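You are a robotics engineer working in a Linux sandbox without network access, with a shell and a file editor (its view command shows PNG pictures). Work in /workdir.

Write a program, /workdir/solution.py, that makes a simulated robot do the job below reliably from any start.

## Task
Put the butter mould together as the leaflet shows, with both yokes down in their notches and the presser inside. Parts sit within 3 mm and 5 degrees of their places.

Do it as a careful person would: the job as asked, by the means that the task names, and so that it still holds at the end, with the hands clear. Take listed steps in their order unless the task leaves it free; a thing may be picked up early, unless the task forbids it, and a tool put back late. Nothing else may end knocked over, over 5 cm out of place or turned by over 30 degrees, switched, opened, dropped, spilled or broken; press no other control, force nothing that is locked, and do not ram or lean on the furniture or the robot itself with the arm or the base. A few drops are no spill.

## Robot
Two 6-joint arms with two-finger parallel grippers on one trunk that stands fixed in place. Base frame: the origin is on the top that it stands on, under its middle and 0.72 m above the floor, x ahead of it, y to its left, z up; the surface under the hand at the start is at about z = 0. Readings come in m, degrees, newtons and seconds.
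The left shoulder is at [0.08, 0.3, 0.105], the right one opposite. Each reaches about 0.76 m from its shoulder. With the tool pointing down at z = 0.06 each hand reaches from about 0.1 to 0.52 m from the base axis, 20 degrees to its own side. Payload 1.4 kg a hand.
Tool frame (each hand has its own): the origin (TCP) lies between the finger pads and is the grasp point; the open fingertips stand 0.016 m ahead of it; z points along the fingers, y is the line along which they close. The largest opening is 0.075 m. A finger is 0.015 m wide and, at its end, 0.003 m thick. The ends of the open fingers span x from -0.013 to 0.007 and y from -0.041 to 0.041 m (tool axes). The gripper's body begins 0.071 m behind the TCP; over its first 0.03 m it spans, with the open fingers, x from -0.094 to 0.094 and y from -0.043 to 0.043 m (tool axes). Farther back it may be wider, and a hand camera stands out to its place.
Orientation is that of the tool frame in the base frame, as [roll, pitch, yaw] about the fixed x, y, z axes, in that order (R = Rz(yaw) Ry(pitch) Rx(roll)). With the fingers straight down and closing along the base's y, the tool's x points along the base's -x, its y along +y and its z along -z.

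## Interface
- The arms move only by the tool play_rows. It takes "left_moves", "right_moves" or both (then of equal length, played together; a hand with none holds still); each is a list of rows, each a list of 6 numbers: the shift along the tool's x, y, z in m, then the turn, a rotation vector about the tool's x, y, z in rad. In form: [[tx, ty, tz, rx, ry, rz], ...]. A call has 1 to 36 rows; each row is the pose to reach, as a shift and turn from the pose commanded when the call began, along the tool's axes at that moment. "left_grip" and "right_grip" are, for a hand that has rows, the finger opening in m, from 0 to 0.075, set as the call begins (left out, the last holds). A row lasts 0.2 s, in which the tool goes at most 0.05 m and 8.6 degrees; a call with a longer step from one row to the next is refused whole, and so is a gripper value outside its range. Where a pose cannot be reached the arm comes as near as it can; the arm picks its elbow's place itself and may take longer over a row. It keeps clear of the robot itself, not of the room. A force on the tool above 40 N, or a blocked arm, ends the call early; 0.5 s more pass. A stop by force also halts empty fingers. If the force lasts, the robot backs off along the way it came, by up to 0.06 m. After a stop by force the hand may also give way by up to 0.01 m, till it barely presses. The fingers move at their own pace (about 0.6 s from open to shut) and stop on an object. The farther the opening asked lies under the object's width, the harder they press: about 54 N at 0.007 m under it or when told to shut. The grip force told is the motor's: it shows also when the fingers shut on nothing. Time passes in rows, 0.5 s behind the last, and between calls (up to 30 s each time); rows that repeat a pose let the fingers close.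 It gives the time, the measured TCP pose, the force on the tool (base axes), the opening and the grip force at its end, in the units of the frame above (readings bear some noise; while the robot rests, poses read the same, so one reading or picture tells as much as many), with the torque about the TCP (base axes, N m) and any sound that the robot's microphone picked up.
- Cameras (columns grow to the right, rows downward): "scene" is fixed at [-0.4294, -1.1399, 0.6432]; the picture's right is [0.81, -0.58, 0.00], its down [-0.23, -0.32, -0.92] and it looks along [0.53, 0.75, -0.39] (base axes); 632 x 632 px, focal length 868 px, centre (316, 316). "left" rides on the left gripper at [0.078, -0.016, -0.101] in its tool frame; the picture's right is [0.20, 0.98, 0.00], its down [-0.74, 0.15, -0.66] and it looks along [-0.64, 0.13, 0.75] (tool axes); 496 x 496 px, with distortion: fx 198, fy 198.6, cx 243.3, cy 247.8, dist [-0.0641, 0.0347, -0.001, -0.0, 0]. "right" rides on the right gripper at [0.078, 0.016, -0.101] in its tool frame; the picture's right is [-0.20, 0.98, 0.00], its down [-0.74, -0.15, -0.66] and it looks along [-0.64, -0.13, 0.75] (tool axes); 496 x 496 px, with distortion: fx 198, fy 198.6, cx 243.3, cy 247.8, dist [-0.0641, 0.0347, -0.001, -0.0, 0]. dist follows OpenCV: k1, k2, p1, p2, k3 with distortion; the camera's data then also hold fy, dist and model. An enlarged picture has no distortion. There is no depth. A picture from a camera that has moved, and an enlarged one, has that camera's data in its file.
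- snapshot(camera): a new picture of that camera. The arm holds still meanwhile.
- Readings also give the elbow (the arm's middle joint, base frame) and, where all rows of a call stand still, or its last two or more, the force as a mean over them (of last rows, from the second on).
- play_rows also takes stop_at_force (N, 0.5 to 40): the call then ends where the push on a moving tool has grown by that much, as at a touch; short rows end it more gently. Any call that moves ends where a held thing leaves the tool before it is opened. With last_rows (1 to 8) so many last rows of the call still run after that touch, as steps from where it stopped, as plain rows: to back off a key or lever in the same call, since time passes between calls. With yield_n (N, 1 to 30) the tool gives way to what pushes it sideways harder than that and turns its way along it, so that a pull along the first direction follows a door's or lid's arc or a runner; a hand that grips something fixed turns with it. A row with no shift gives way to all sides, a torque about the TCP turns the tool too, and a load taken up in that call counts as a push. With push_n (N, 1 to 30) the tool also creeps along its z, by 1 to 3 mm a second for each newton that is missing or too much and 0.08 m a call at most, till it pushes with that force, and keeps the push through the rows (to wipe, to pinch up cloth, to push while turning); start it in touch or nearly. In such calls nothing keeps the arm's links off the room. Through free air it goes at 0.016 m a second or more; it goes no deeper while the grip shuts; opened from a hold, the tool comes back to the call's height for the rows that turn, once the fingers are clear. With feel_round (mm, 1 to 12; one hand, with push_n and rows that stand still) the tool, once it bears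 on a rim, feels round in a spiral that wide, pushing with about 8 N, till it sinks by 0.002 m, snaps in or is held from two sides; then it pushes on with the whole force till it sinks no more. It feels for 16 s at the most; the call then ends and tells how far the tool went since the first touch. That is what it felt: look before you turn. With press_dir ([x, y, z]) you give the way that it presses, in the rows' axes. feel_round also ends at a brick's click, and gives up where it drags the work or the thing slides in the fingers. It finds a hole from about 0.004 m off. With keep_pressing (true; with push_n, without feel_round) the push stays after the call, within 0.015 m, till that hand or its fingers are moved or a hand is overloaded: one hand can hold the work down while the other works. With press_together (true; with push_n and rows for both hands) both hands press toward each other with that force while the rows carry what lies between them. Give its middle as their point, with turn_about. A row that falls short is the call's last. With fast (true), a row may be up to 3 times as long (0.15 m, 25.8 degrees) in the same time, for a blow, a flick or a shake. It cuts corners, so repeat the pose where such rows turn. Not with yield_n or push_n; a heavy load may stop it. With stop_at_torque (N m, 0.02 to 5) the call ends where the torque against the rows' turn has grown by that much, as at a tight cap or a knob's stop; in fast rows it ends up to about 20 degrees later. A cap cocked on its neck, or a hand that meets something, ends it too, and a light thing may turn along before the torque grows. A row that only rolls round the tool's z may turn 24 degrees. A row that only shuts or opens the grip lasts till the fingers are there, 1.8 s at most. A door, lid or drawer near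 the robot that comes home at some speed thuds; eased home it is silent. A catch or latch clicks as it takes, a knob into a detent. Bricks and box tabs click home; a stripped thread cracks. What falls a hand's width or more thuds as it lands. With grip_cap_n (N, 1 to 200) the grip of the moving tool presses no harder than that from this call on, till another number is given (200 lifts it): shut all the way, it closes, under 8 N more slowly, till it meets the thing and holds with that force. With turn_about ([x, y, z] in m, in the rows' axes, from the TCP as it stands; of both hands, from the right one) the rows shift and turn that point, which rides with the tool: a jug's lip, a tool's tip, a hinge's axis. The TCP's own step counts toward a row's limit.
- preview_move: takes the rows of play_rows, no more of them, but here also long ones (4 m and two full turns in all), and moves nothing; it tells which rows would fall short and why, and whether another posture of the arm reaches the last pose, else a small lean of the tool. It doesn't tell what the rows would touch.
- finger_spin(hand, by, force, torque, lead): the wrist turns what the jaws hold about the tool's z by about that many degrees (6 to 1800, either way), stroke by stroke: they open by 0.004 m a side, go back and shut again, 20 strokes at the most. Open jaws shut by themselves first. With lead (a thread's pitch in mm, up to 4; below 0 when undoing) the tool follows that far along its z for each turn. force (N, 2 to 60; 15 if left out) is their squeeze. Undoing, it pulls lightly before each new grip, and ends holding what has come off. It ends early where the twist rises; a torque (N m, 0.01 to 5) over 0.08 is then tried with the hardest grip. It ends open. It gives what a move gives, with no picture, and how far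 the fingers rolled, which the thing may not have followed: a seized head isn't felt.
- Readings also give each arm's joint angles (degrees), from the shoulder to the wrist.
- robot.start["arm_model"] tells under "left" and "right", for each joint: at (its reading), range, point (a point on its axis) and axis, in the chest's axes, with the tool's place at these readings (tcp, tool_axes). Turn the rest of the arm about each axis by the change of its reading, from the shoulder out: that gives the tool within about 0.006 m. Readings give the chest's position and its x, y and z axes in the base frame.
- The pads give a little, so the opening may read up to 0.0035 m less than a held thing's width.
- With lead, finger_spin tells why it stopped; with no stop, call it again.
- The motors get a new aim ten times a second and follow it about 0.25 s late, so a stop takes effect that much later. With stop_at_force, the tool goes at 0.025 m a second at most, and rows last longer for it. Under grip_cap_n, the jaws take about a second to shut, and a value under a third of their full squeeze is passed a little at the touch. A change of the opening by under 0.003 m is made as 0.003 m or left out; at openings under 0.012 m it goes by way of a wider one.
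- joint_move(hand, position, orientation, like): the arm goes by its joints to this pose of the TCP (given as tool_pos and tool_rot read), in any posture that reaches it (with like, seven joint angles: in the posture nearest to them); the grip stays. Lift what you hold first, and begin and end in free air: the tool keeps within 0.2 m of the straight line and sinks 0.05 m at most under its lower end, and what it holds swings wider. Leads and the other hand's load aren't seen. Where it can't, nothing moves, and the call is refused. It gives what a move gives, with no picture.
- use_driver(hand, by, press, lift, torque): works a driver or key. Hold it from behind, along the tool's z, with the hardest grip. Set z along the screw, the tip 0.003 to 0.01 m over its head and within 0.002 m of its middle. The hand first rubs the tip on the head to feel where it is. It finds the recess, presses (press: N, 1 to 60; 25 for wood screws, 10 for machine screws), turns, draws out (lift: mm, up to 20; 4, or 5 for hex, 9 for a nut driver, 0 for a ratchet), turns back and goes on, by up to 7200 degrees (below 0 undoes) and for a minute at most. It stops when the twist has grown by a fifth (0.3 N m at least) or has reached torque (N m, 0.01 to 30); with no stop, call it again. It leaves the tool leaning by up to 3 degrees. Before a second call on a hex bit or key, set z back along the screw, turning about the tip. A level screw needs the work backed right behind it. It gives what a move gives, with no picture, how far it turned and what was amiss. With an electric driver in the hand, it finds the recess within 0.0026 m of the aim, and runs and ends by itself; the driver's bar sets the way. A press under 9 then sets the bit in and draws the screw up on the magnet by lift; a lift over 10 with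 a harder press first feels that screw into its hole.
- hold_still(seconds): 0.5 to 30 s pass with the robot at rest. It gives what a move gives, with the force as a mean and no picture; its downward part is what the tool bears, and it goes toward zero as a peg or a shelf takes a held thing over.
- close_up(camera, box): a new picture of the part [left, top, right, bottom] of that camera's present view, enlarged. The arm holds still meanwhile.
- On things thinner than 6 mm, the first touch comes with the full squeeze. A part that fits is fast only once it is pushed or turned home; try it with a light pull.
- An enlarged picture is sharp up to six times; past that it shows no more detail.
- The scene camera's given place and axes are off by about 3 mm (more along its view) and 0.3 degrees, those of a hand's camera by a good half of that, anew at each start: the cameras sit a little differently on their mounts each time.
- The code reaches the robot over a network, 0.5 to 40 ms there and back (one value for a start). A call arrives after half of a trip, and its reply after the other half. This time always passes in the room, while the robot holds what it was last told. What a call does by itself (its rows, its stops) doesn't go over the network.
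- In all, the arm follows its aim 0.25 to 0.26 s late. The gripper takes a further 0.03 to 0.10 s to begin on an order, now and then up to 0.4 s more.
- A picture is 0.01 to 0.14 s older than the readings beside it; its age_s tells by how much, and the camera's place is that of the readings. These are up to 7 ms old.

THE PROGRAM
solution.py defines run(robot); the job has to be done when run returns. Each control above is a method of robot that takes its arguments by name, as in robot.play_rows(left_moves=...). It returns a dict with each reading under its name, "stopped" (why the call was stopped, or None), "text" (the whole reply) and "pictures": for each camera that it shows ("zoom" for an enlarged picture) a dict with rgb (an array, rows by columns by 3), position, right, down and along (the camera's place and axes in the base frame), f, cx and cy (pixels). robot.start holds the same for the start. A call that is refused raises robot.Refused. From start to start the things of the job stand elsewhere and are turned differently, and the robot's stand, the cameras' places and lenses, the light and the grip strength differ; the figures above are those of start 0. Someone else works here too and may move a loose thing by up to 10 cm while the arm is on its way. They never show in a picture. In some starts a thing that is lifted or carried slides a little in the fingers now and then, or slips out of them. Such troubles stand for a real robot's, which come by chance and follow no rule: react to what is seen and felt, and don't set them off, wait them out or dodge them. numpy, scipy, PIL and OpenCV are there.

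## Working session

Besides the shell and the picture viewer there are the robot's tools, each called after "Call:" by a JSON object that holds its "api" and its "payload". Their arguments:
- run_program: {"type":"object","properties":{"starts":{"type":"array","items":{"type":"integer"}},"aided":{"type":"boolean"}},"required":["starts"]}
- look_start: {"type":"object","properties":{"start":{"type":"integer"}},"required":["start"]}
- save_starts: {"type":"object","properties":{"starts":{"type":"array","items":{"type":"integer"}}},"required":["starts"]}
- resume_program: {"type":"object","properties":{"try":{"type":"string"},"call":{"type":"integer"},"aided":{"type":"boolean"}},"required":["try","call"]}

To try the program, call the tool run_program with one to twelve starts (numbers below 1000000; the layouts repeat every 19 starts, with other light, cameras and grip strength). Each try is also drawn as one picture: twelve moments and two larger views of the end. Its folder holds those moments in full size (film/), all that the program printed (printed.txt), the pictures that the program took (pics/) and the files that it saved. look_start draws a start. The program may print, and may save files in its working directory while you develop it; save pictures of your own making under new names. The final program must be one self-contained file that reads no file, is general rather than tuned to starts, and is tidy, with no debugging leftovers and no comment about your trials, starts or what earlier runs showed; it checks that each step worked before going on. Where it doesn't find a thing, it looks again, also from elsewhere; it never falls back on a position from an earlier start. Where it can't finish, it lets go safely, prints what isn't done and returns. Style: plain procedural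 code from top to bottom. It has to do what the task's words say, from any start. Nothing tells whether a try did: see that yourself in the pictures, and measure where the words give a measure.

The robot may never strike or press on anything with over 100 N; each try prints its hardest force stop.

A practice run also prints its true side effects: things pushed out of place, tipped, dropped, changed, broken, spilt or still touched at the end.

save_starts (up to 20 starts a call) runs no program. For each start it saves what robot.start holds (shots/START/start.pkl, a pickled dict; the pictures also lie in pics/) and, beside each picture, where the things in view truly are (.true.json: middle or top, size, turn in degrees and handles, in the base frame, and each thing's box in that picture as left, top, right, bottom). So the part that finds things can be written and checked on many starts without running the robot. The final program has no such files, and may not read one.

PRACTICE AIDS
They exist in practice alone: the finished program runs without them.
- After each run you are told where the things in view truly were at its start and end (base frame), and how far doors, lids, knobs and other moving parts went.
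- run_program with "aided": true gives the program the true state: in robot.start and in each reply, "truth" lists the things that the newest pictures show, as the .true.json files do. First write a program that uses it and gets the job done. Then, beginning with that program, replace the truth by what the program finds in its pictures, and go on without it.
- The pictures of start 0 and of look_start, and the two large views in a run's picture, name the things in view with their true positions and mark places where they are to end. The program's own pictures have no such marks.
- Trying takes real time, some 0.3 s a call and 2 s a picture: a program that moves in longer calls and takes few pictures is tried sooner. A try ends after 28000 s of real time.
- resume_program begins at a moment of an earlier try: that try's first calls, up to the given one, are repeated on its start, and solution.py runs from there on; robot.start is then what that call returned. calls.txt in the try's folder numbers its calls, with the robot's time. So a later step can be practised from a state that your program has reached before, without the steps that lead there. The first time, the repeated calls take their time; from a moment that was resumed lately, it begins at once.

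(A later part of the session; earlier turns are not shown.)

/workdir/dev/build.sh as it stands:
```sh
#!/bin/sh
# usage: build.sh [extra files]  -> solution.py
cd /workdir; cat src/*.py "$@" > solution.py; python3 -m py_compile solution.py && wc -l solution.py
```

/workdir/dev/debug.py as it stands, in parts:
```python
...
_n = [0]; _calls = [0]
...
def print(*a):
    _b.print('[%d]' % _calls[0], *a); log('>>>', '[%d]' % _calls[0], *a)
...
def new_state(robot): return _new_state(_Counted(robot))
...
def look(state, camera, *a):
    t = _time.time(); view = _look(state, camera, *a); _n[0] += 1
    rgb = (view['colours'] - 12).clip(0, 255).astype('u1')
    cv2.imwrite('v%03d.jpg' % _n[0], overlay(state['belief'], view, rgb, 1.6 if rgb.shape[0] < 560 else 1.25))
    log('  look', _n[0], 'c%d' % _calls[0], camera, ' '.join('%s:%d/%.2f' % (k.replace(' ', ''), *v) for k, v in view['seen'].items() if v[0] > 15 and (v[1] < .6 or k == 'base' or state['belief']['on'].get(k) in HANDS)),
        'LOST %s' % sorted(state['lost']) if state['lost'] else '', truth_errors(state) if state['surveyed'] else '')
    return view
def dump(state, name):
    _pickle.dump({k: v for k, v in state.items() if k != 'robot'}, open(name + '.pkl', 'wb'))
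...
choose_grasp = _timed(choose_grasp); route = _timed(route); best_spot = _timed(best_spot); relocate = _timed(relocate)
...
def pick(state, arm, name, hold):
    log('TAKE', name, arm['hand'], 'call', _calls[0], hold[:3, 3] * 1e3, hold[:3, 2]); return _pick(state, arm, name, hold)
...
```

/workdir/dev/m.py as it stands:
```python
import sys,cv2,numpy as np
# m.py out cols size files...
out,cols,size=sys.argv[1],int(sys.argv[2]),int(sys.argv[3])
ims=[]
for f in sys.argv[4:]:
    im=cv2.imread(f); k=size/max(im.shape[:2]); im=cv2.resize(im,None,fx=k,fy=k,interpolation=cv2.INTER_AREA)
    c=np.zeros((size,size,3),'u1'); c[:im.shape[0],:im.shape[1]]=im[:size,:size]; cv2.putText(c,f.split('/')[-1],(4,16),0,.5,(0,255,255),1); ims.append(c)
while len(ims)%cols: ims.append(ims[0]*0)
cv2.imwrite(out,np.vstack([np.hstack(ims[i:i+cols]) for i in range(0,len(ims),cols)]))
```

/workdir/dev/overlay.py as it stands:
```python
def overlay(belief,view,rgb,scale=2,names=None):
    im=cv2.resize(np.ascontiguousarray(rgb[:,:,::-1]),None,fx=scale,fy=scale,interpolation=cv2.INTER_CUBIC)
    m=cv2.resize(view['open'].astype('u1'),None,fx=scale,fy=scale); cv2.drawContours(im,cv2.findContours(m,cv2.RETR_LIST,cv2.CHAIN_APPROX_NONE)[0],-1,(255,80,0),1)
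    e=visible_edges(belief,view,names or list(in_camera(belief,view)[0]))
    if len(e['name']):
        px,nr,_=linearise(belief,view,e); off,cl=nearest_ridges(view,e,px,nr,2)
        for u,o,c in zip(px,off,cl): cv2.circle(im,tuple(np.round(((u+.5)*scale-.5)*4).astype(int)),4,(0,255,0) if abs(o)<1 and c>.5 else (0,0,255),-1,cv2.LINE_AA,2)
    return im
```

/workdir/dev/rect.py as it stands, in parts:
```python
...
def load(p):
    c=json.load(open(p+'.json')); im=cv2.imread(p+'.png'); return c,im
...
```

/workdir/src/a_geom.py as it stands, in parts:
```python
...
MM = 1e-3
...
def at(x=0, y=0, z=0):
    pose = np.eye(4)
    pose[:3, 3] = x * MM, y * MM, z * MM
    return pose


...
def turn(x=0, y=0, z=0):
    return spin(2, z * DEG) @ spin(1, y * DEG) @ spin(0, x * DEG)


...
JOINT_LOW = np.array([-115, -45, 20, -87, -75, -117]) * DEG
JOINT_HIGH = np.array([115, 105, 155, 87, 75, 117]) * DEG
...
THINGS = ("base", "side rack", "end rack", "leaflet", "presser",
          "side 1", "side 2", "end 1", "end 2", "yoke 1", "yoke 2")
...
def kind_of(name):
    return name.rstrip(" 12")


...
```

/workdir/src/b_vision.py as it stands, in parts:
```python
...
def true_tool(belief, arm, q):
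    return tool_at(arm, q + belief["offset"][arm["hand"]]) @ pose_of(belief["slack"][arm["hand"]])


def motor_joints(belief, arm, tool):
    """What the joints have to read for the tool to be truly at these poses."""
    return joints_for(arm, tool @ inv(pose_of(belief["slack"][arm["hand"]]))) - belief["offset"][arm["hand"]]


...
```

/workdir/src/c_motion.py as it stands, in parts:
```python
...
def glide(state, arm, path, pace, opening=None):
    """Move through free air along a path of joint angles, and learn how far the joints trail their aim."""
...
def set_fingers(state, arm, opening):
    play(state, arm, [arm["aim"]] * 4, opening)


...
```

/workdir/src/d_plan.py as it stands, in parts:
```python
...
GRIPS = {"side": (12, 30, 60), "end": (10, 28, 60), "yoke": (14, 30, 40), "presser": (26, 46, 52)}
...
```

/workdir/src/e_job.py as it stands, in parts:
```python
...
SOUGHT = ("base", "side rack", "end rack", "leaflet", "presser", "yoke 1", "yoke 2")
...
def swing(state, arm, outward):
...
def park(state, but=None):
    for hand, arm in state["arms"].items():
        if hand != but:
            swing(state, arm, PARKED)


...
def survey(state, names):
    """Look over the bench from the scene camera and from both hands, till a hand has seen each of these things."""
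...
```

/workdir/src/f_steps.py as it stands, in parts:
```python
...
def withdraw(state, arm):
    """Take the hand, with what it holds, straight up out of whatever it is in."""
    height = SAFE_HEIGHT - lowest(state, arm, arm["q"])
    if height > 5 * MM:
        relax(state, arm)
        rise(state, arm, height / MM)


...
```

View /workdir/start0/pics/000_scene.png

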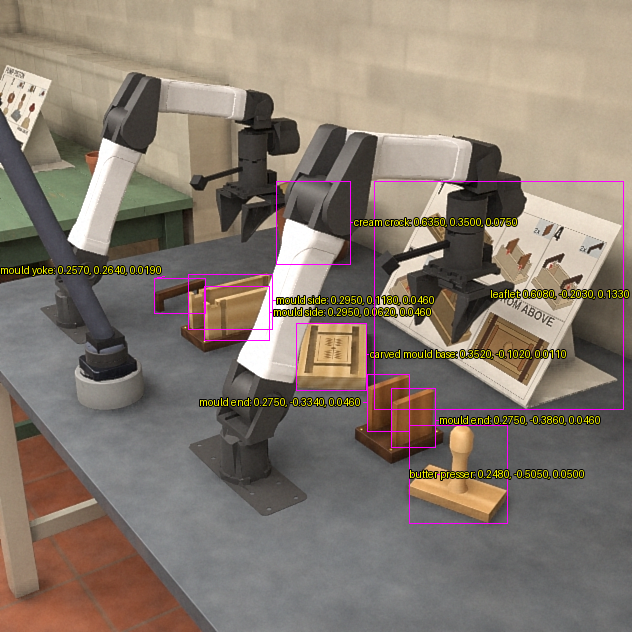

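```bash
cd /workdir; cp -r src dev/src_v4; du -sh runs; df -h . | tail -1
cat > dev/x_dropdata.py <<'EOF'


def run(robot):
    n = int(open('/workdir/dev/counter').read()); open('/workdir/dev/counter', 'w').write(str(n + 1))
    rng = np.random.default_rng(n)
    kind = ["side", "end", "yoke", "side", "end", "yoke", "presser"][n % 7]
    state = new_state(robot)
    survey(state, SOUGHT)
    name, arm, hold = choose_grasp(state, [k for k in THINGS if kind_of(k) == kind])
    pick(state, arm, name, hold)
    withdraw(state, arm)
    tool = true_tool(state["belief"], arm, arm["q"])
    d = (state["belief"]["pose"]["base"] - tool)[:2, 3]
    share = rng.uniform(0.03, 0.55)
    goal = at(*d * share / MM, 10) @ tool @ turn(*rng.normal(size=3) * [5, 6, 25 * share + 4])
    q = motor_joints(state["belief"], arm, goal).clip(JOINT_LOW, JOINT_HIGH)
    mid = arm["q"] + 0.75 * (q - arm["q"])
    glide(state, arm, [mid], 0.55)
    try:
        glide(state, arm, [q], 0.55, (GRIPS[kind][0] + 3) * MM)
        set_fingers(state, arm, 0)
    except Setback as e:
        print(e)
    dump(state, 'drop%03d' % _calls[0])
    del state["belief"]["pose"][name], state["belief"]["on"][name]
    state["lost"] = set()
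    print('DROPPED', name, arm["hand"], 'look', _n[0], 'call', _calls[0])
    set_fingers(state, arm, 0.05)
    look(state, arm["hand"])
    park(state)
    look(state, 'scene')
    for t in state['robot'].truth or []:
        if t['tilt'] > 4 and 'leaf' not in t['name']: print(t['name'], t['centre'], t['tilt'], t['yaw'])
    look(state, 'scene', tool[:3, 3] * [1, 1, 0] + [*d * share, 0])
    for out in (-50, -15, 25):
        swing(state, arm, out); look(state, arm["hand"])
EOF
echo 0 > dev/counter; dev/build.sh dev/debug.py dev/x_dropdata.py
```

```text
4.8G	runs
/dev/vda        252G  6.4G   75G   8% /
1848 solution.py
```

Call:
{"api": "run_program", "payload": {"starts": [0,1,2,3,4,5,6,7,8,9,10,11], "aided": true}}

```text
start 0: the program ran to its end; ended at 80 s after 44 calls; force stops 0; side effects: none; picture: runs/023_start0/film.png
truly, at the start (base frame, m): carved mould base middle [0.352, -0.102, 0.011], turned 51.0 degrees; mould side middle [0.295, 0.118, 0.046], turned 0.0 degrees; mould end middle [0.275, -0.334, 0.046], turned -90.0 degrees; mould yoke middle [0.455, 0.16, 0.019], turned -36.0 degrees; mould side middle [0.295, 0.062, 0.046], turned 0.0 degrees; mould end middle [0.275, -0.386, 0.046], turned -90.0 degrees; mould yoke middle [0.257, 0.264, 0.019], turned 98.0 degrees; butter presser middle [0.248, -0.505, 0.05], turned 112.0 degrees; leaflet middle [0.608, -0.203, 0.133], turned -96.0 degrees; cream crock middle [0.635, 0.35, 0.075], turned -90.0 degrees; butter crock middle [0.645, -0.61, 0.045], turned -90.0 degrees
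truly, at the end (base frame, m): carved mould base middle [0.352, -0.102, 0.011], turned 51.0 degrees; mould side middle [0.295, 0.118, 0.046], turned 0.0 degrees; mould end middle [0.182, -0.15, 0.005], turned -111.0 degrees; mould yoke middle [0.455, 0.16, 0.019], turned -36.0 degrees; mould side middle [0.295, 0.062, 0.046], turned 0.0 degrees; mould end middle [0.275, -0.386, 0.046], turned -90.0 degrees; mould yoke middle [0.257, 0.264, 0.019], turned 98.0 degrees; butter presser middle [0.248, -0.505, 0.05], turned 112.0 degrees; leaflet middle [0.608, -0.203, 0.133], turned -96.0 degrees
[33]   !! play_rows None ['heard: thud']
[33] end 1 has left the fingers
[33] DROPPED end 1 right look 10 call 33
[37] mould end [0.182, -0.15, 0.005] 90 -111.0

start 1: the program ran to its end; ended at 87 s after 45 calls; force stops 0; side effects: none; picture: runs/023_start1/film.png
truly, at the start (base frame, m): carved mould base middle [0.379, 0.052, 0.011], turned -180.0 degrees; mould side middle [0.345, 0.268, 0.046], turned 0.0 degrees; mould end middle [0.325, -0.184, 0.046], turned -90.0 degrees; mould yoke middle [0.325, 0.373, 0.019], turned -76.0 degrees; mould side middle [0.345, 0.212, 0.046], turned 0.0 degrees; mould end middle [0.325, -0.236, 0.046], turned -90.0 degrees; mould yoke middle [0.148, 0.054, 0.019], turned 87.0 degrees; butter presser middle [0.412, -0.105, 0.05], turned 25.0 degrees; butter crock middle [0.695, -0.46, 0.045], turned -90.0 degrees; leaflet middle [0.669, 0.058, 0.133], turned -88.0 degrees; cream crock middle [0.685, 0.5, 0.075], turned -90.0 degrees
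truly, at the end (base frame, m): carved mould base middle [0.379, 0.052, 0.011], turned -179.0 degrees; mould side middle [0.345, 0.268, 0.046], turned 0.0 degrees; mould end middle [0.325, -0.184, 0.046], turned -90.0 degrees; mould yoke middle [0.325, 0.373, 0.019], turned -76.0 degrees; mould side middle [0.345, 0.212, 0.046], turned 0.0 degrees; mould end middle [0.325, -0.236, 0.046], turned -90.0 degrees; mould yoke middle [0.148, 0.054, 0.019], turned 87.0 degrees; butter presser middle [0.426, -0.056, 0.05], turned 11.0 degrees
[34] presser has left the fingers
[34] DROPPED presser right look 10 call 34

start 2: the program ran to its end; ended at 88 s after 44 calls; force stops 0; side effects: none; picture: runs/023_start2/film.png
truly, at the start (base frame, m): carved mould base middle [0.299, -0.201, 0.011], turned -135.0 degrees; mould side middle [0.345, 0.118, 0.046], turned 0.0 degrees; mould end middle [0.325, -0.334, 0.046], turned -90.0 degrees; mould yoke middle [0.168, 0.181, 0.019], turned 124.0 degrees; mould side middle [0.345, 0.062, 0.046], turned 0.0 degrees; mould end middle [0.325, -0.386, 0.046], turned -90.0 degrees; mould yoke middle [0.349, -0.02, 0.019], turned -122.0 degrees; butter presser middle [0.303, -0.484, 0.05], turned -167.0 degrees; leaflet middle [0.58, -0.271, 0.133], turned -84.0 degrees; cream crock middle [0.685, 0.35, 0.075], turned -90.0 degrees; butter crock middle [0.695, -0.61, 0.045], turned -90.0 degrees
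truly, at the end (base frame, m): carved mould base middle [0.299, -0.201, 0.011], turned -135.0 degrees; mould side middle [0.345, 0.118, 0.046], turned 0.0 degrees; mould end middle [0.325, -0.334, 0.046], turned -90.0 degrees; mould side middle [0.313, -0.076, 0.02], turned 11.0 degrees; mould end middle [0.325, -0.386, 0.046], turned -90.0 degrees; mould yoke middle [0.341, 0.001, 0.007], turned 85.0 degrees; butter presser middle [0.303, -0.484, 0.05], turned -167.0 degrees; leaflet middle [0.58, -0.271, 0.133], turned -84.0 degrees
[32]   !! play_rows None ['heard: thud']
[33] side 2 has left the fingers
[33] DROPPED side 2 right look 10 call 33
[37] mould side [0.313, -0.076, 0.02] 66 11.0
[37] mould yoke [0.341, 0.001, 0.007] 90 85.0

start 3: the program ran to its end; ended at 87 s after 44 calls; force stops 0; side effects: none; picture: runs/023_start3/film.png
truly, at the start (base frame, m): carved mould base middle [0.278, -0.187, 0.011], turned -140.0 degrees; mould side middle [0.345, 0.018, 0.046], turned 0.0 degrees; mould end middle [0.325, -0.434, 0.046], turned -90.0 degrees; mould yoke middle [0.314, 0.086, 0.019], turned -107.0 degrees; mould side middle [0.345, -0.038, 0.046], turned 0.0 degrees; mould end middle [0.325, -0.486, 0.046], turned -90.0 degrees; mould yoke middle [0.486, 0.122, 0.019], turned -144.0 degrees; butter presser middle [0.53, -0.467, 0.05], turned 65.0 degrees; cream crock middle [0.685, 0.25, 0.075], turned -90.0 degrees
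truly, at the end (base frame, m): carved mould base middle [0.278, -0.187, 0.011], turned -140.0 degrees; mould side middle [0.345, 0.018, 0.046], turned 0.0 degrees; mould end middle [0.325, -0.434, 0.046], turned -90.0 degrees; mould yoke middle [0.382, 0.054, 0.015], turned 87.0 degrees; mould side middle [0.345, -0.038, 0.046], turned 0.0 degrees; mould end middle [0.325, -0.486, 0.046], turned -90.0 degrees; mould yoke middle [0.486, 0.122, 0.019], turned -144.0 degrees; butter presser middle [0.53, -0.467, 0.05], turned 65.0 degrees; leaflet middle [0.631, -0.169, 0.133], turned -93.0 degrees
[32] yoke 1 has left the fingers
[32] DROPPED yoke 1 right look 10 call 32
[37] mould yoke [0.382, 0.054, 0.015] 120 87.0

start 4: the program crashed; ended at 69 s after 36 calls; force stops 0; side effects: none; picture: runs/023_start4/film.png
truly, at the start (base frame, m): carved mould base middle [0.34, -0.151, 0.011], turned -122.0 degrees; mould side middle [0.295, 0.068, 0.046], turned 0.0 degrees; mould end middle [0.275, -0.384, 0.046], turned -90.0 degrees; mould yoke middle [0.274, 0.156, 0.019], turned 98.0 degrees; mould side middle [0.295, 0.012, 0.046], turned 0.0 degrees; mould end middle [0.275, -0.436, 0.046], turned -90.0 degrees; mould yoke middle [0.265, 0.275, 0.019], turned 53.0 degrees; butter presser middle [0.431, -0.403, 0.05], turned 112.0 degrees; leaflet middle [0.62, -0.19, 0.133], turned -94.0 degrees; cream crock middle [0.635, 0.3, 0.075], turned -90.0 degrees; butter crock middle [0.645, -0.66, 0.045], turned -90.0 degrees
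truly, at the end (base frame, m): carved mould base middle [0.34, -0.151, 0.011], turned -122.0 degrees; mould side middle [0.295, 0.068, 0.046], turned 0.0 degrees; mould end middle [0.275, -0.384, 0.046], turned -90.0 degrees; mould yoke middle [0.274, 0.156, 0.019], turned 98.0 degrees; mould side middle [0.295, 0.012, 0.046], turned 0.0 degrees; mould end middle [0.275, -0.436, 0.046], turned -90.0 degrees; mould yoke middle [0.265, 0.275, 0.019], turned 53.0 degrees; butter presser middle [0.431, -0.403, 0.05], turned 112.0 degrees
Traceback (most recent call last):
  File "solution.py", line 1820, in run
    survey(state, SOUGHT)
    ~~~~~~^^^^^^^^^^^^^^^
  File "solution.py", line 1335, in survey
    raise Setback(f"not found: {', '.join(sorted(unseen))}")
<run_path>.Setback: not found: base, end rack, leaflet, presser, side rack, yoke 1, yoke 2

start 5: the program ran to its end; ended at 95 s after 49 calls; force stops 0; side effects: none; picture: runs/023_start5/film.png
truly, at the start (base frame, m): carved mould base middle [0.236, 0.029, 0.011], turned 15.0 degrees; mould side middle [0.345, 0.268, 0.046], turned 0.0 degrees; mould end middle [0.325, -0.184, 0.046], turned -90.0 degrees; mould yoke middle [0.213, 0.345, 0.019], turned 89.0 degrees; mould side middle [0.345, 0.212, 0.046], turned 0.0 degrees; mould end middle [0.325, -0.236, 0.046], turned -90.0 degrees; mould yoke middle [0.444, -0.033, 0.019], turned -179.0 degrees; butter presser middle [0.237, -0.408, 0.05], turned 47.0 degrees; leaflet middle [0.615, 0.016, 0.133], turned -97.0 degrees; butter crock middle [0.695, -0.46, 0.045], turned -90.0 degrees; cream crock middle [0.685, 0.5, 0.075], turned -90.0 degrees
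truly, at the end (base frame, m): carved mould base middle [0.236, 0.029, 0.011], turned 15.0 degrees; mould side middle [0.345, 0.268, 0.046], turned 0.0 degrees; mould end middle [0.325, -0.184, 0.046], turned -90.0 degrees; mould yoke middle [0.213, 0.345, 0.019], turned 89.0 degrees; mould side middle [0.345, 0.212, 0.046], turned 0.0 degrees; mould end middle [0.158, -0.202, 0.005], turned -88.0 degrees; mould yoke middle [0.444, -0.033, 0.019], turned -179.0 degrees; butter presser middle [0.237, -0.408, 0.05], turned 47.0 degrees; butter crock middle [0.695, -0.46, 0.045], turned -90.0 degrees
[38] end 2 has left the fingers
[38] DROPPED end 2 right look 12 call 38
[42] mould end [0.158, -0.202, 0.005] 90 -88.0

start 6: the program ran to its end; ended at 98 s after 48 calls; force stops 0; side effects: none; picture: runs/023_start6/film.png
truly, at the start (base frame, m): carved mould base middle [0.396, -0.184, 0.011], turned -129.0 degrees; mould side middle [0.345, 0.068, 0.046], turned 0.0 degrees; mould end middle [0.325, -0.384, 0.046], turned -90.0 degrees; mould yoke middle [0.47, 0.238, 0.019], turned 111.0 degrees; mould side middle [0.345, 0.012, 0.046], turned 0.0 degrees; mould end middle [0.325, -0.436, 0.046], turned -90.0 degrees; mould yoke middle [0.346, 0.124, 0.019], turned 95.0 degrees; butter presser middle [0.349, -0.586, 0.05], turned 72.0 degrees; leaflet middle [0.648, -0.266, 0.133], turned -85.0 degrees; cream crock middle [0.685, 0.3, 0.075], turned -90.0 degrees
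truly, at the end (base frame, m): carved mould base middle [0.396, -0.184, 0.011], turned -129.0 degrees; mould side middle [0.345, 0.068, 0.046], turned 0.0 degrees; mould end middle [0.325, -0.384, 0.046], turned -90.0 degrees; mould yoke middle [0.47, 0.238, 0.019], turned 111.0 degrees; mould side middle [0.312, -0.091, 0.017], turned 25.0 degrees; mould end middle [0.325, -0.436, 0.046], turned -90.0 degrees; mould yoke middle [0.346, 0.124, 0.019], turned 95.0 degrees; butter presser middle [0.349, -0.586, 0.05], turned 72.0 degrees; leaflet middle [0.648, -0.266, 0.133], turned -85.0 degrees
[36]   !! play_rows None ['heard: thud']
[37] side 2 has left the fingers
[37] DROPPED side 2 right look 10 call 37
[41] mould side [0.312, -0.091, 0.017] 72 25.0

start 7: the program ran to its end; ended at 108 s after 55 calls; force stops 0; side effects: none; picture: runs/023_start7/film.png
truly, at the start (base frame, m): carved mould base middle [0.25, -0.216, 0.011], turned 164.0 degrees; mould side middle [0.295, 0.018, 0.046], turned 0.0 degrees; mould end middle [0.275, -0.434, 0.046], turned -90.0 degrees; mould yoke middle [0.346, 0.202, 0.019], turned -80.0 degrees; mould side middle [0.295, -0.038, 0.046], turned 0.0 degrees; mould end middle [0.275, -0.486, 0.046], turned -90.0 degrees; mould yoke middle [0.392, -0.097, 0.019], turned 74.0 degrees; butter presser middle [0.329, -0.575, 0.05], turned -160.0 degrees; cream crock middle [0.635, 0.25, 0.075], turned -90.0 degrees; leaflet middle [0.571, -0.348, 0.133], turned -88.0 degrees
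truly, at the end (base frame, m): carved mould base middle [0.25, -0.216, 0.011], turned 164.0 degrees; mould side middle [0.295, 0.018, 0.046], turned 0.0 degrees; mould end middle [0.275, -0.434, 0.046], turned -90.0 degrees; mould yoke middle [0.346, 0.202, 0.019], turned -80.0 degrees; mould side middle [0.295, -0.038, 0.046], turned 0.0 degrees; mould end middle [0.275, -0.486, 0.046], turned -90.0 degrees; mould yoke middle [0.386, -0.082, 0.007], turned -44.0 degrees; butter presser middle [0.329, -0.575, 0.05], turned -160.0 degrees; leaflet middle [0.571, -0.348, 0.133], turned -88.0 degrees
[43]   !! play_rows None ['heard: thud, thud']
[44] yoke 2 has left the fingers
[44] DROPPED yoke 2 right look 15 call 44
[48] mould yoke [0.386, -0.082, 0.007] 90 -44.0

start 8: the program ran to its end; ended at 85 s after 45 calls; force stops 0; side effects: none; picture: runs/023_start8/film.png
truly, at the start (base frame, m): carved mould base middle [0.319, -0.154, 0.011], turned 117.0 degrees; mould side middle [0.345, 0.118, 0.046], turned 0.0 degrees; mould end middle [0.325, -0.334, 0.046], turned -90.0 degrees; mould yoke middle [0.148, 0.163, 0.019], turned -57.0 degrees; mould side middle [0.345, 0.062, 0.046], turned 0.0 degrees; mould end middle [0.325, -0.386, 0.046], turned -90.0 degrees; mould yoke middle [0.443, 0.243, 0.019], turned -61.0 degrees; butter presser middle [0.326, -0.543, 0.05], turned 92.0 degrees; cream crock middle [0.685, 0.35, 0.075], turned -90.0 degrees; leaflet middle [0.658, -0.111, 0.133], turned -100.0 degrees; butter crock middle [0.695, -0.61, 0.045], turned -90.0 degrees
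truly, at the end (base frame, m): carved mould base middle [0.319, -0.154, 0.011], turned 117.0 degrees; mould side middle [0.345, 0.118, 0.046], turned 0.0 degrees; mould end middle [0.325, -0.334, 0.046], turned -90.0 degrees; mould side middle [0.317, 0.024, 0.017], turned 0.0 degrees; mould end middle [0.325, -0.386, 0.046], turned -90.0 degrees; mould yoke middle [0.443, 0.243, 0.019], turned -61.0 degrees; butter presser middle [0.326, -0.543, 0.05], turned 92.0 degrees; cream crock middle [0.685, 0.35, 0.075], turned -90.0 degrees
[34] side 2 has left the fingers
[34] DROPPED side 2 left look 10 call 34
[38] mould side [0.317, 0.024, 0.017] 73 0.0

start 9: the program ran to its end; ended at 90 s after 46 calls; force stops 0; side effects: none; picture: runs/023_start9/film.png
truly, at the start (base frame, m): carved mould base middle [0.231, -0.067, 0.011], turned -161.0 degrees; mould side middle [0.345, 0.168, 0.046], turned 0.0 degrees; mould end middle [0.325, -0.284, 0.046], turned -90.0 degrees; mould yoke middle [0.337, 0.252, 0.019], turned -76.0 degrees; mould side middle [0.345, 0.112, 0.046], turned 0.0 degrees; mould end middle [0.325, -0.336, 0.046], turned -90.0 degrees; mould yoke middle [0.309, 0.331, 0.019], turned 131.0 degrees; butter presser middle [0.437, -0.157, 0.05], turned 92.0 degrees; cream crock middle [0.685, 0.4, 0.075], turned -90.0 degrees; leaflet middle [0.637, 0.01, 0.133], turned -77.0 degrees; butter crock middle [0.695, -0.56, 0.045], turned -90.0 degrees
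truly, at the end (base frame, m): carved mould base middle [0.231, -0.069, 0.011], turned -162.0 degrees; mould side middle [0.304, 0.053, 0.015], turned -8.0 degrees; mould end middle [0.325, -0.284, 0.046], turned -90.0 degrees; mould yoke middle [0.337, 0.252, 0.019], turned -76.0 degrees; mould side middle [0.345, 0.112, 0.046], turned 0.0 degrees; mould end middle [0.325, -0.336, 0.046], turned -90.0 degrees; mould yoke middle [0.309, 0.331, 0.019], turned 131.0 degrees; butter presser middle [0.437, -0.157, 0.05], turned 92.0 degrees; cream crock middle [0.685, 0.4, 0.075], turned -90.0 degrees
[35] side 1 has left the fingers
[35] DROPPED side 1 left look 10 call 35
[39] mould side [0.304, 0.053, 0.015] 105 -8.0

start 10: the program crashed; ended at 80 s after 36 calls; force stops 0; side effects: none; picture: runs/023_start10/film.png
truly, at the start (base frame, m): carved mould base middle [0.35, -0.279, 0.011], turned -55.0 degrees; mould side middle [0.295, 0.018, 0.046], turned 0.0 degrees; mould end middle [0.275, -0.434, 0.046], turned -90.0 degrees; mould yoke middle [0.392, 0.077, 0.019], turned -76.0 degrees; mould side middle [0.295, -0.038, 0.046], turned 0.0 degrees; mould end middle [0.275, -0.486, 0.046], turned -90.0 degrees; mould yoke middle [0.227, 0.156, 0.019], turned -179.0 degrees; butter presser middle [0.349, -0.623, 0.05], turned 8.0 degrees; leaflet middle [0.576, -0.373, 0.133], turned -90.0 degrees; cream crock middle [0.635, 0.25, 0.075], turned -90.0 degrees
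truly, at the end (base frame, m): carved mould base middle [0.35, -0.279, 0.011], turned -55.0 degrees; mould side middle [0.295, 0.018, 0.046], turned 0.0 degrees; mould end middle [0.275, -0.434, 0.046], turned -90.0 degrees; mould yoke middle [0.392, 0.077, 0.019], turned -76.0 degrees; mould side middle [0.295, -0.038, 0.046], turned 0.0 degrees; mould end middle [0.275, -0.486, 0.046], turned -90.0 degrees; mould yoke middle [0.227, 0.156, 0.019], turned -179.0 degrees; butter presser middle [0.349, -0.623, 0.05], turned 8.0 degrees; leaflet middle [0.576, -0.373, 0.133], turned -90.0 degrees
Traceback (most recent call last):
  File "solution.py", line 1820, in run
    survey(state, SOUGHT)
    ~~~~~~^^^^^^^^^^^^^^^
  File "solution.py", line 1335, in survey
    raise Setback(f"not found: {', '.join(sorted(unseen))}")
<run_path>.Setback: not found: leaflet

start 11: the program ran to its end; ended at 77 s after 44 calls; force stops 0; side effects: none; picture: runs/023_start11/film.png
truly, at the start (base frame, m): carved mould base middle [0.429, -0.135, 0.011], turned 175.0 degrees; mould side middle [0.345, 0.168, 0.046], turned 0.0 degrees; mould end middle [0.325, -0.284, 0.046], turned -90.0 degrees; mould yoke middle [0.359, 0.266, 0.019], turned 176.0 degrees; mould side middle [0.345, 0.112, 0.046], turned 0.0 degrees; mould end middle [0.325, -0.336, 0.046], turned -90.0 degrees; mould yoke middle [0.21, -0.036, 0.019], turned 84.0 degrees; butter presser middle [0.243, -0.546, 0.05], turned -10.0 degrees; cream crock middle [0.685, 0.4, 0.075], turned -90.0 degrees; leaflet middle [0.678, -0.115, 0.133], turned -93.0 degrees; butter crock middle [0.695, -0.56, 0.045], turned -90.0 degrees
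truly, at the end (base frame, m): carved mould base middle [0.429, -0.135, 0.011], turned 175.0 degrees; mould side middle [0.345, 0.168, 0.046], turned 0.0 degrees; mould end middle [0.325, -0.284, 0.046], turned -89.0 degrees; mould yoke middle [0.359, 0.266, 0.019], turned 176.0 degrees; mould side middle [0.345, 0.112, 0.046], turned 0.0 degrees; mould end middle [0.311, -0.505, 0.014], turned -158.0 degrees; mould yoke middle [0.21, -0.036, 0.019], turned 84.0 degrees; butter presser middle [0.243, -0.547, 0.05], turned -10.0 degrees
[33] end 2 has left the fingers
[33] DROPPED end 2 right look 10 call 33
[37] mould end [0.311, -0.505, 0.014] 92 -158.0
```

```bash
cd /workdir; cut -c1-260 runs/023_start4/log.txt; echo; cut -c1-260 runs/023_start10/log.txt; echo; cut -c1-260 runs/020_start26/log.txt | head -20
```

```text
  (relocate 9.1s)
  (relocate 14.2s)
  (relocate 11.0s)
  look 1 c5 scene  LOST ['base', 'end rack', 'side rack', 'yoke 1', 'yoke 2'] 
  look 2 c7 left  LOST ['base', 'end rack', 'side rack', 'yoke 1', 'yoke 2'] 
  look 3 c9 left  LOST ['base', 'end rack', 'side rack', 'yoke 1', 'yoke 2'] 
  look 4 c11 left  LOST ['base', 'end rack', 'side rack', 'yoke 1', 'yoke 2'] 
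  look 5 c14 right  LOST ['base', 'end rack', 'side rack', 'yoke 1', 'yoke 2'] 
  look 6 c16 right leaflet:70/0.40 LOST ['base', 'end rack', 'side rack', 'yoke 1', 'yoke 2'] 
  look 7 c18 right  LOST ['base', 'end rack', 'side rack', 'yoke 1', 'yoke 2'] 
  look 8 c21 left  LOST ['base', 'end rack', 'side rack', 'yoke 1', 'yoke 2'] 
  look 9 c23 left leaflet:88/0.30 LOST ['base', 'end rack', 'side rack', 'yoke 1', 'yoke 2'] 
  look 10 c25 left  LOST ['base', 'end rack', 'side rack', 'yoke 1', 'yoke 2'] 
  look 11 c27 left  LOST ['base', 'end rack', 'side rack', 'yoke 1', 'yoke 2'] 
  look 12 c30 right leaflet:117/0.38 LOST ['base', 'end rack', 'side rack', 'yoke 1', 'yoke 2'] 
  look 13 c32 right  LOST ['base', 'end rack', 'side rack', 'yoke 1', 'yoke 2'] 
  look 14 c34 right  LOST ['base', 'end rack', 'side rack', 'yoke 1', 'yoke 2'] 
  look 15 c36 right  LOST ['base', 'end rack', 'side rack', 'yoke 1', 'yoke 2'] 

  (relocate 5.6s)
  (relocate 7.4s)
  (relocate 3.3s)
  (relocate 4.6s)
  (relocate 4.6s)
  look 1 c5 scene  LOST ['end rack', 'side rack', 'yoke 2'] 
  look 2 c7 left base:19/1.00 presser:51/0.00 LOST ['end rack', 'side rack', 'yoke 2'] 
  look 3 c9 left leaflet:131/0.30 LOST ['end rack', 'side rack', 'yoke 2'] 
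  look 4 c11 left  LOST ['end rack', 'side rack', 'yoke 2'] 
  look 5 c14 right base:461/0.96 leaflet:80/0.30 LOST ['end rack', 'yoke 2'] 
  look 6 c16 right base:518/0.92 side1:135/0.53 LOST ['leaflet', 'yoke 2'] 
  look 7 c18 right base:446/0.97 LOST ['leaflet', 'yoke 2'] 
  look 8 c21 left base:610/0.98 LOST ['leaflet'] 
  look 9 c23 left base:524/0.97 LOST ['leaflet'] 
  look 10 c25 left  LOST ['leaflet'] 
  look 11 c27 left  LOST ['leaflet'] 
  look 12 c30 right base:214/0.95 LOST ['leaflet'] 
  look 13 c32 right base:521/0.88 LOST ['leaflet'] 
  look 14 c34 right base:553/0.95 LOST ['leaflet'] 
  look 15 c36 right base:204/0.97 LOST ['leaflet'] 

  look 1 c5 scene  LOST ['base', 'side rack', 'yoke 1', 'yoke 2'] 
  look 2 c7 left presser:129/0.59 LOST ['base', 'side rack', 'yoke 1', 'yoke 2'] 
  look 3 c9 left  LOST ['base', 'side rack', 'yoke 1', 'yoke 2'] 
  look 4 c11 left  LOST ['base', 'side rack', 'yoke 1', 'yoke 2'] 
  look 5 c14 right leaflet:73/0.30 LOST ['base', 'side rack', 'yoke 1', 'yoke 2'] 
  look 6 c16 right leaflet:195/0.00 presser:38/0.39 LOST ['base', 'side rack', 'yoke 1', 'yoke 2'] 
  look 7 c18 right leaflet:134/0.28 LOST ['base', 'side rack', 'yoke 1', 'yoke 2'] 
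  look 8 c21 left presser:75/0.41 LOST ['base', 'leaflet', 'side rack', 'yoke 1', 'yoke 2'] 
  look 9 c23 left presser:39/0.44 LOST ['base', 'leaflet', 'side rack', 'yoke 1', 'yoke 2'] 
  look 10 c25 left  LOST ['base', 'leaflet', 'side rack', 'yoke 1', 'yoke 2'] 
  look 11 c27 left  LOST ['base', 'leaflet', 'side rack', 'yoke 1', 'yoke 2'] 
  look 12 c30 right  LOST ['leaflet'] 
  look 13 c32 right endrack:16/0.38 base:350/0.96 LOST ['leaflet'] 
  look 14 c34 right endrack:78/0.29 base:282/0.98 LOST ['leaflet'] 
  look 15 c36 right endrack:82/0.30 LOST ['leaflet'] 
>>> [36] Setback: not found: leaflet
  look 16 c38 scene base:232/0.87  
  look 17 c40 left base:216/0.93  
  look 18 c42 left   
  look 19 c44 left   
```

```bash
cd /workdir; python3 dev/m.py /tmp/m.png 3 640 runs/023_start4/v001.jpg runs/023_start10/v001.jpg runs/020_start26/v001.jpg runs/023_start4/v006.jpg runs/023_start10/v005.jpg runs/020_start26/v006.jpg
```

```text
(no output)
```

View /tmp/m.png

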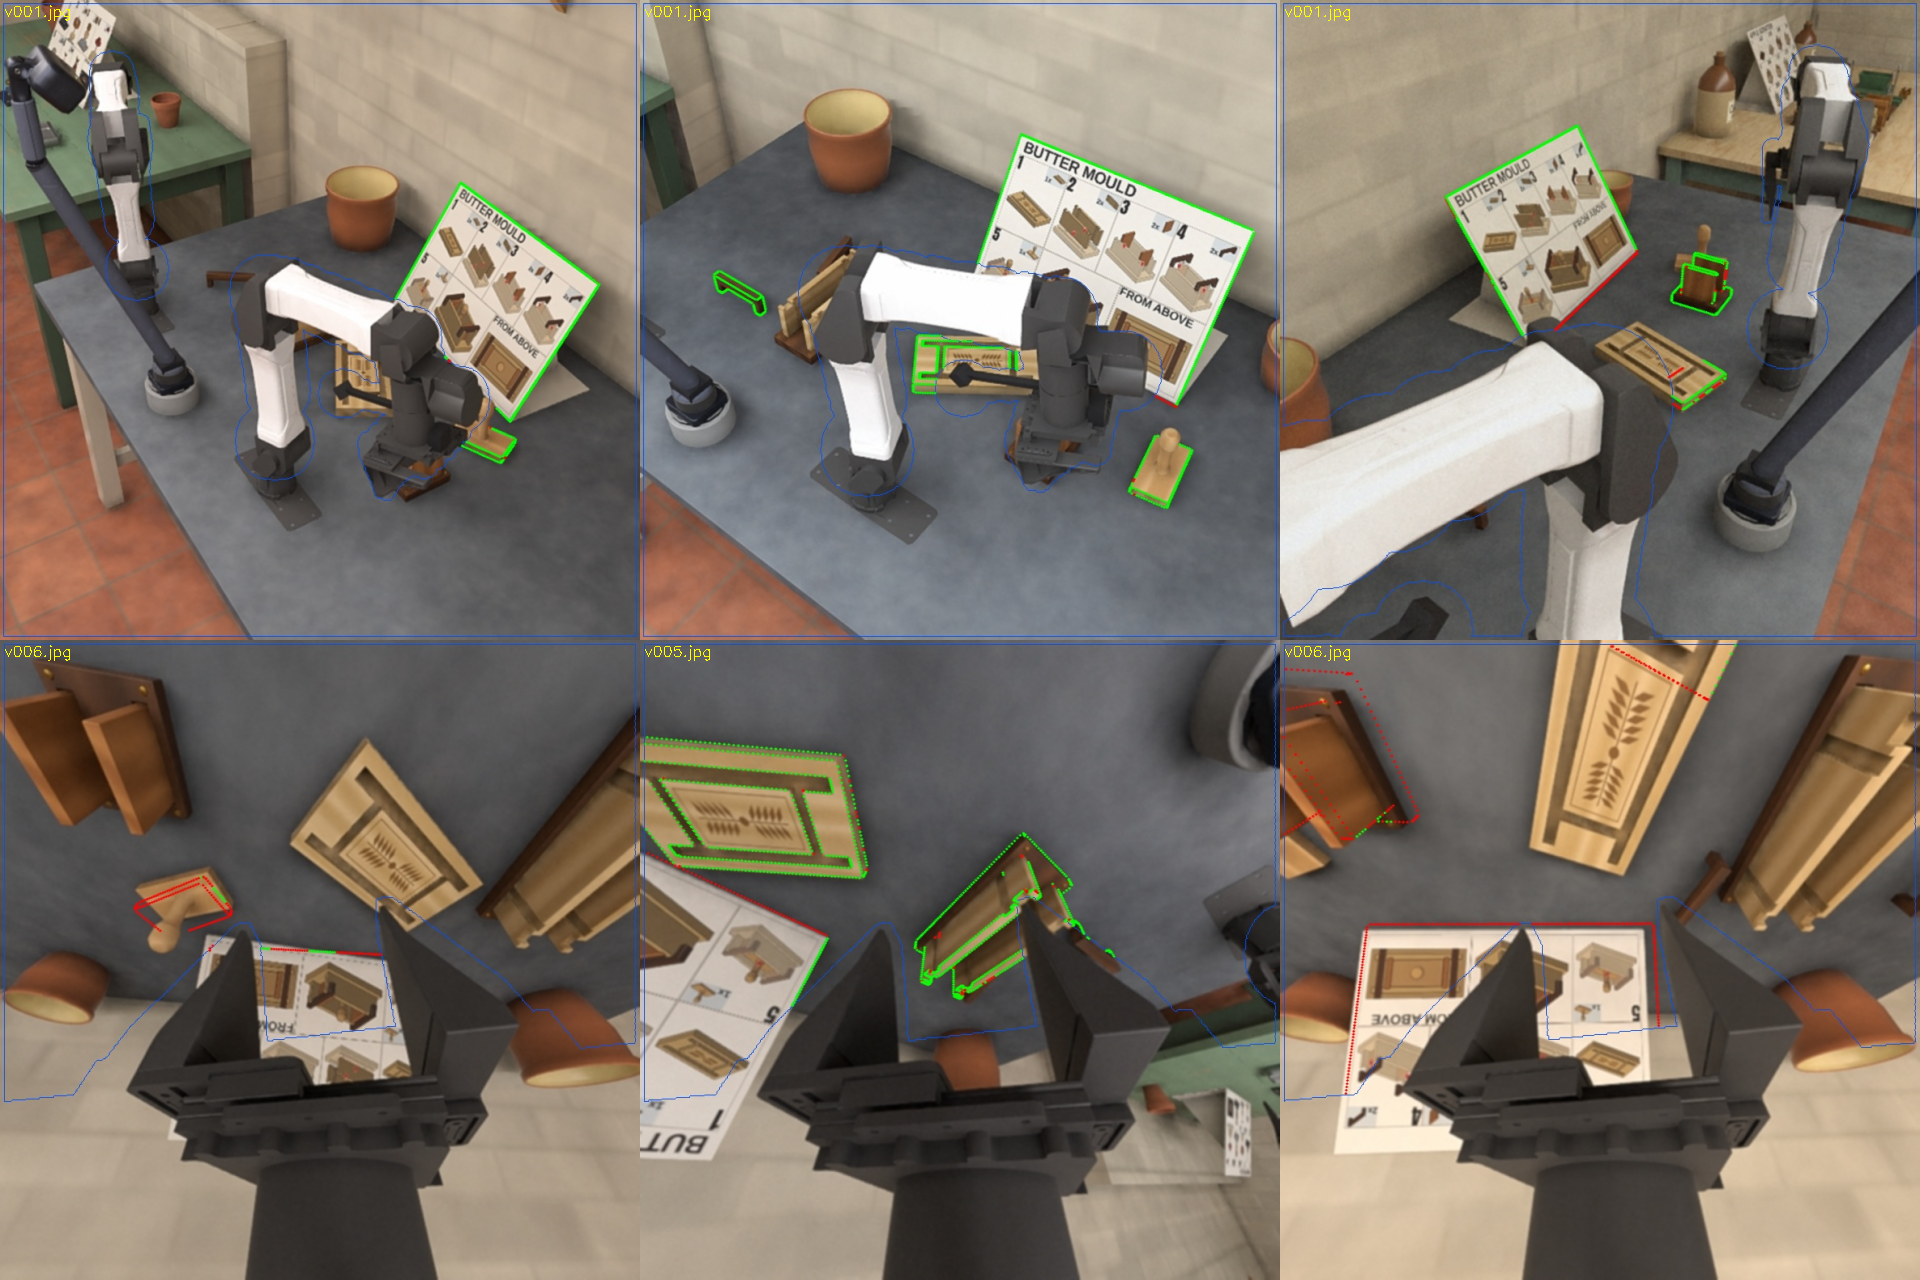

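```bash
cd /workdir; python3 dev/m.py /tmp/m.png 4 480 $(for s in 0 2 3 6 7 8 9 11; do n=$(grep -o "look [0-9]* call" runs/023_start$s/printed.txt | cut -d' ' -f2); printf "runs/023_start$s/v%03d.jpg runs/023_start$s/v%03d.jpg " $((n+1)) $((n+3)); done); python3 - <<'EOF'
import pickle
st,cam,call,truth=pickle.load(open('/workdir/runs/023_start2/u012.pkl','rb'))
for t in truth: print(t)
EOF
```

```text
{'name': 'carved mould base', 'centre': [0.299, -0.201, 0.011], 'size': [0.204, 0.108, 0.022], 'yaw': -135.0, 'tilt': 0, 'foot_top_z': [0.0, 0.022]}
{'name': 'mould side', 'centre': [0.345, 0.118, 0.046], 'size': [0.184, 0.012, 0.075], 'yaw': 0.0, 'tilt': 0, 'foot_top_z': [0.008, 0.083]}
{'name': 'mould end', 'centre': [0.325, -0.334, 0.046], 'size': [0.01, 0.067, 0.075], 'yaw': -90.0, 'tilt': 0, 'foot_top_z': [0.008, 0.083]}
{'name': 'mould yoke', 'centre': [0.168, 0.181, 0.019], 'size': [0.014, 0.109, 0.038], 'yaw': 124.0, 'tilt': 0, 'foot_top_z': [0.0, 0.038]}
{'name': 'mould side', 'centre': [0.313, -0.076, 0.02], 'size': [0.184, 0.012, 0.075], 'yaw': 11.0, 'tilt': 66, 'foot_top_z': [0.0, 0.041]}
{'name': 'mould end', 'centre': [0.325, -0.386, 0.046], 'size': [0.01, 0.067, 0.075], 'yaw': -90.0, 'tilt': 0, 'foot_top_z': [0.008, 0.083]}
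{'name': 'mould yoke', 'centre': [0.341, 0.001, 0.007], 'size': [0.014, 0.109, 0.038], 'yaw': 85.0, 'tilt': 90, 'foot_top_z': [0.0, 0.014]}
{'name': 'butter presser', 'centre': [0.303, -0.484, 0.05], 'size': [0.108, 0.058, 0.1], 'yaw': -167.0, 'tilt': 0, 'foot_top_z': [0.0, 0.1]}
```

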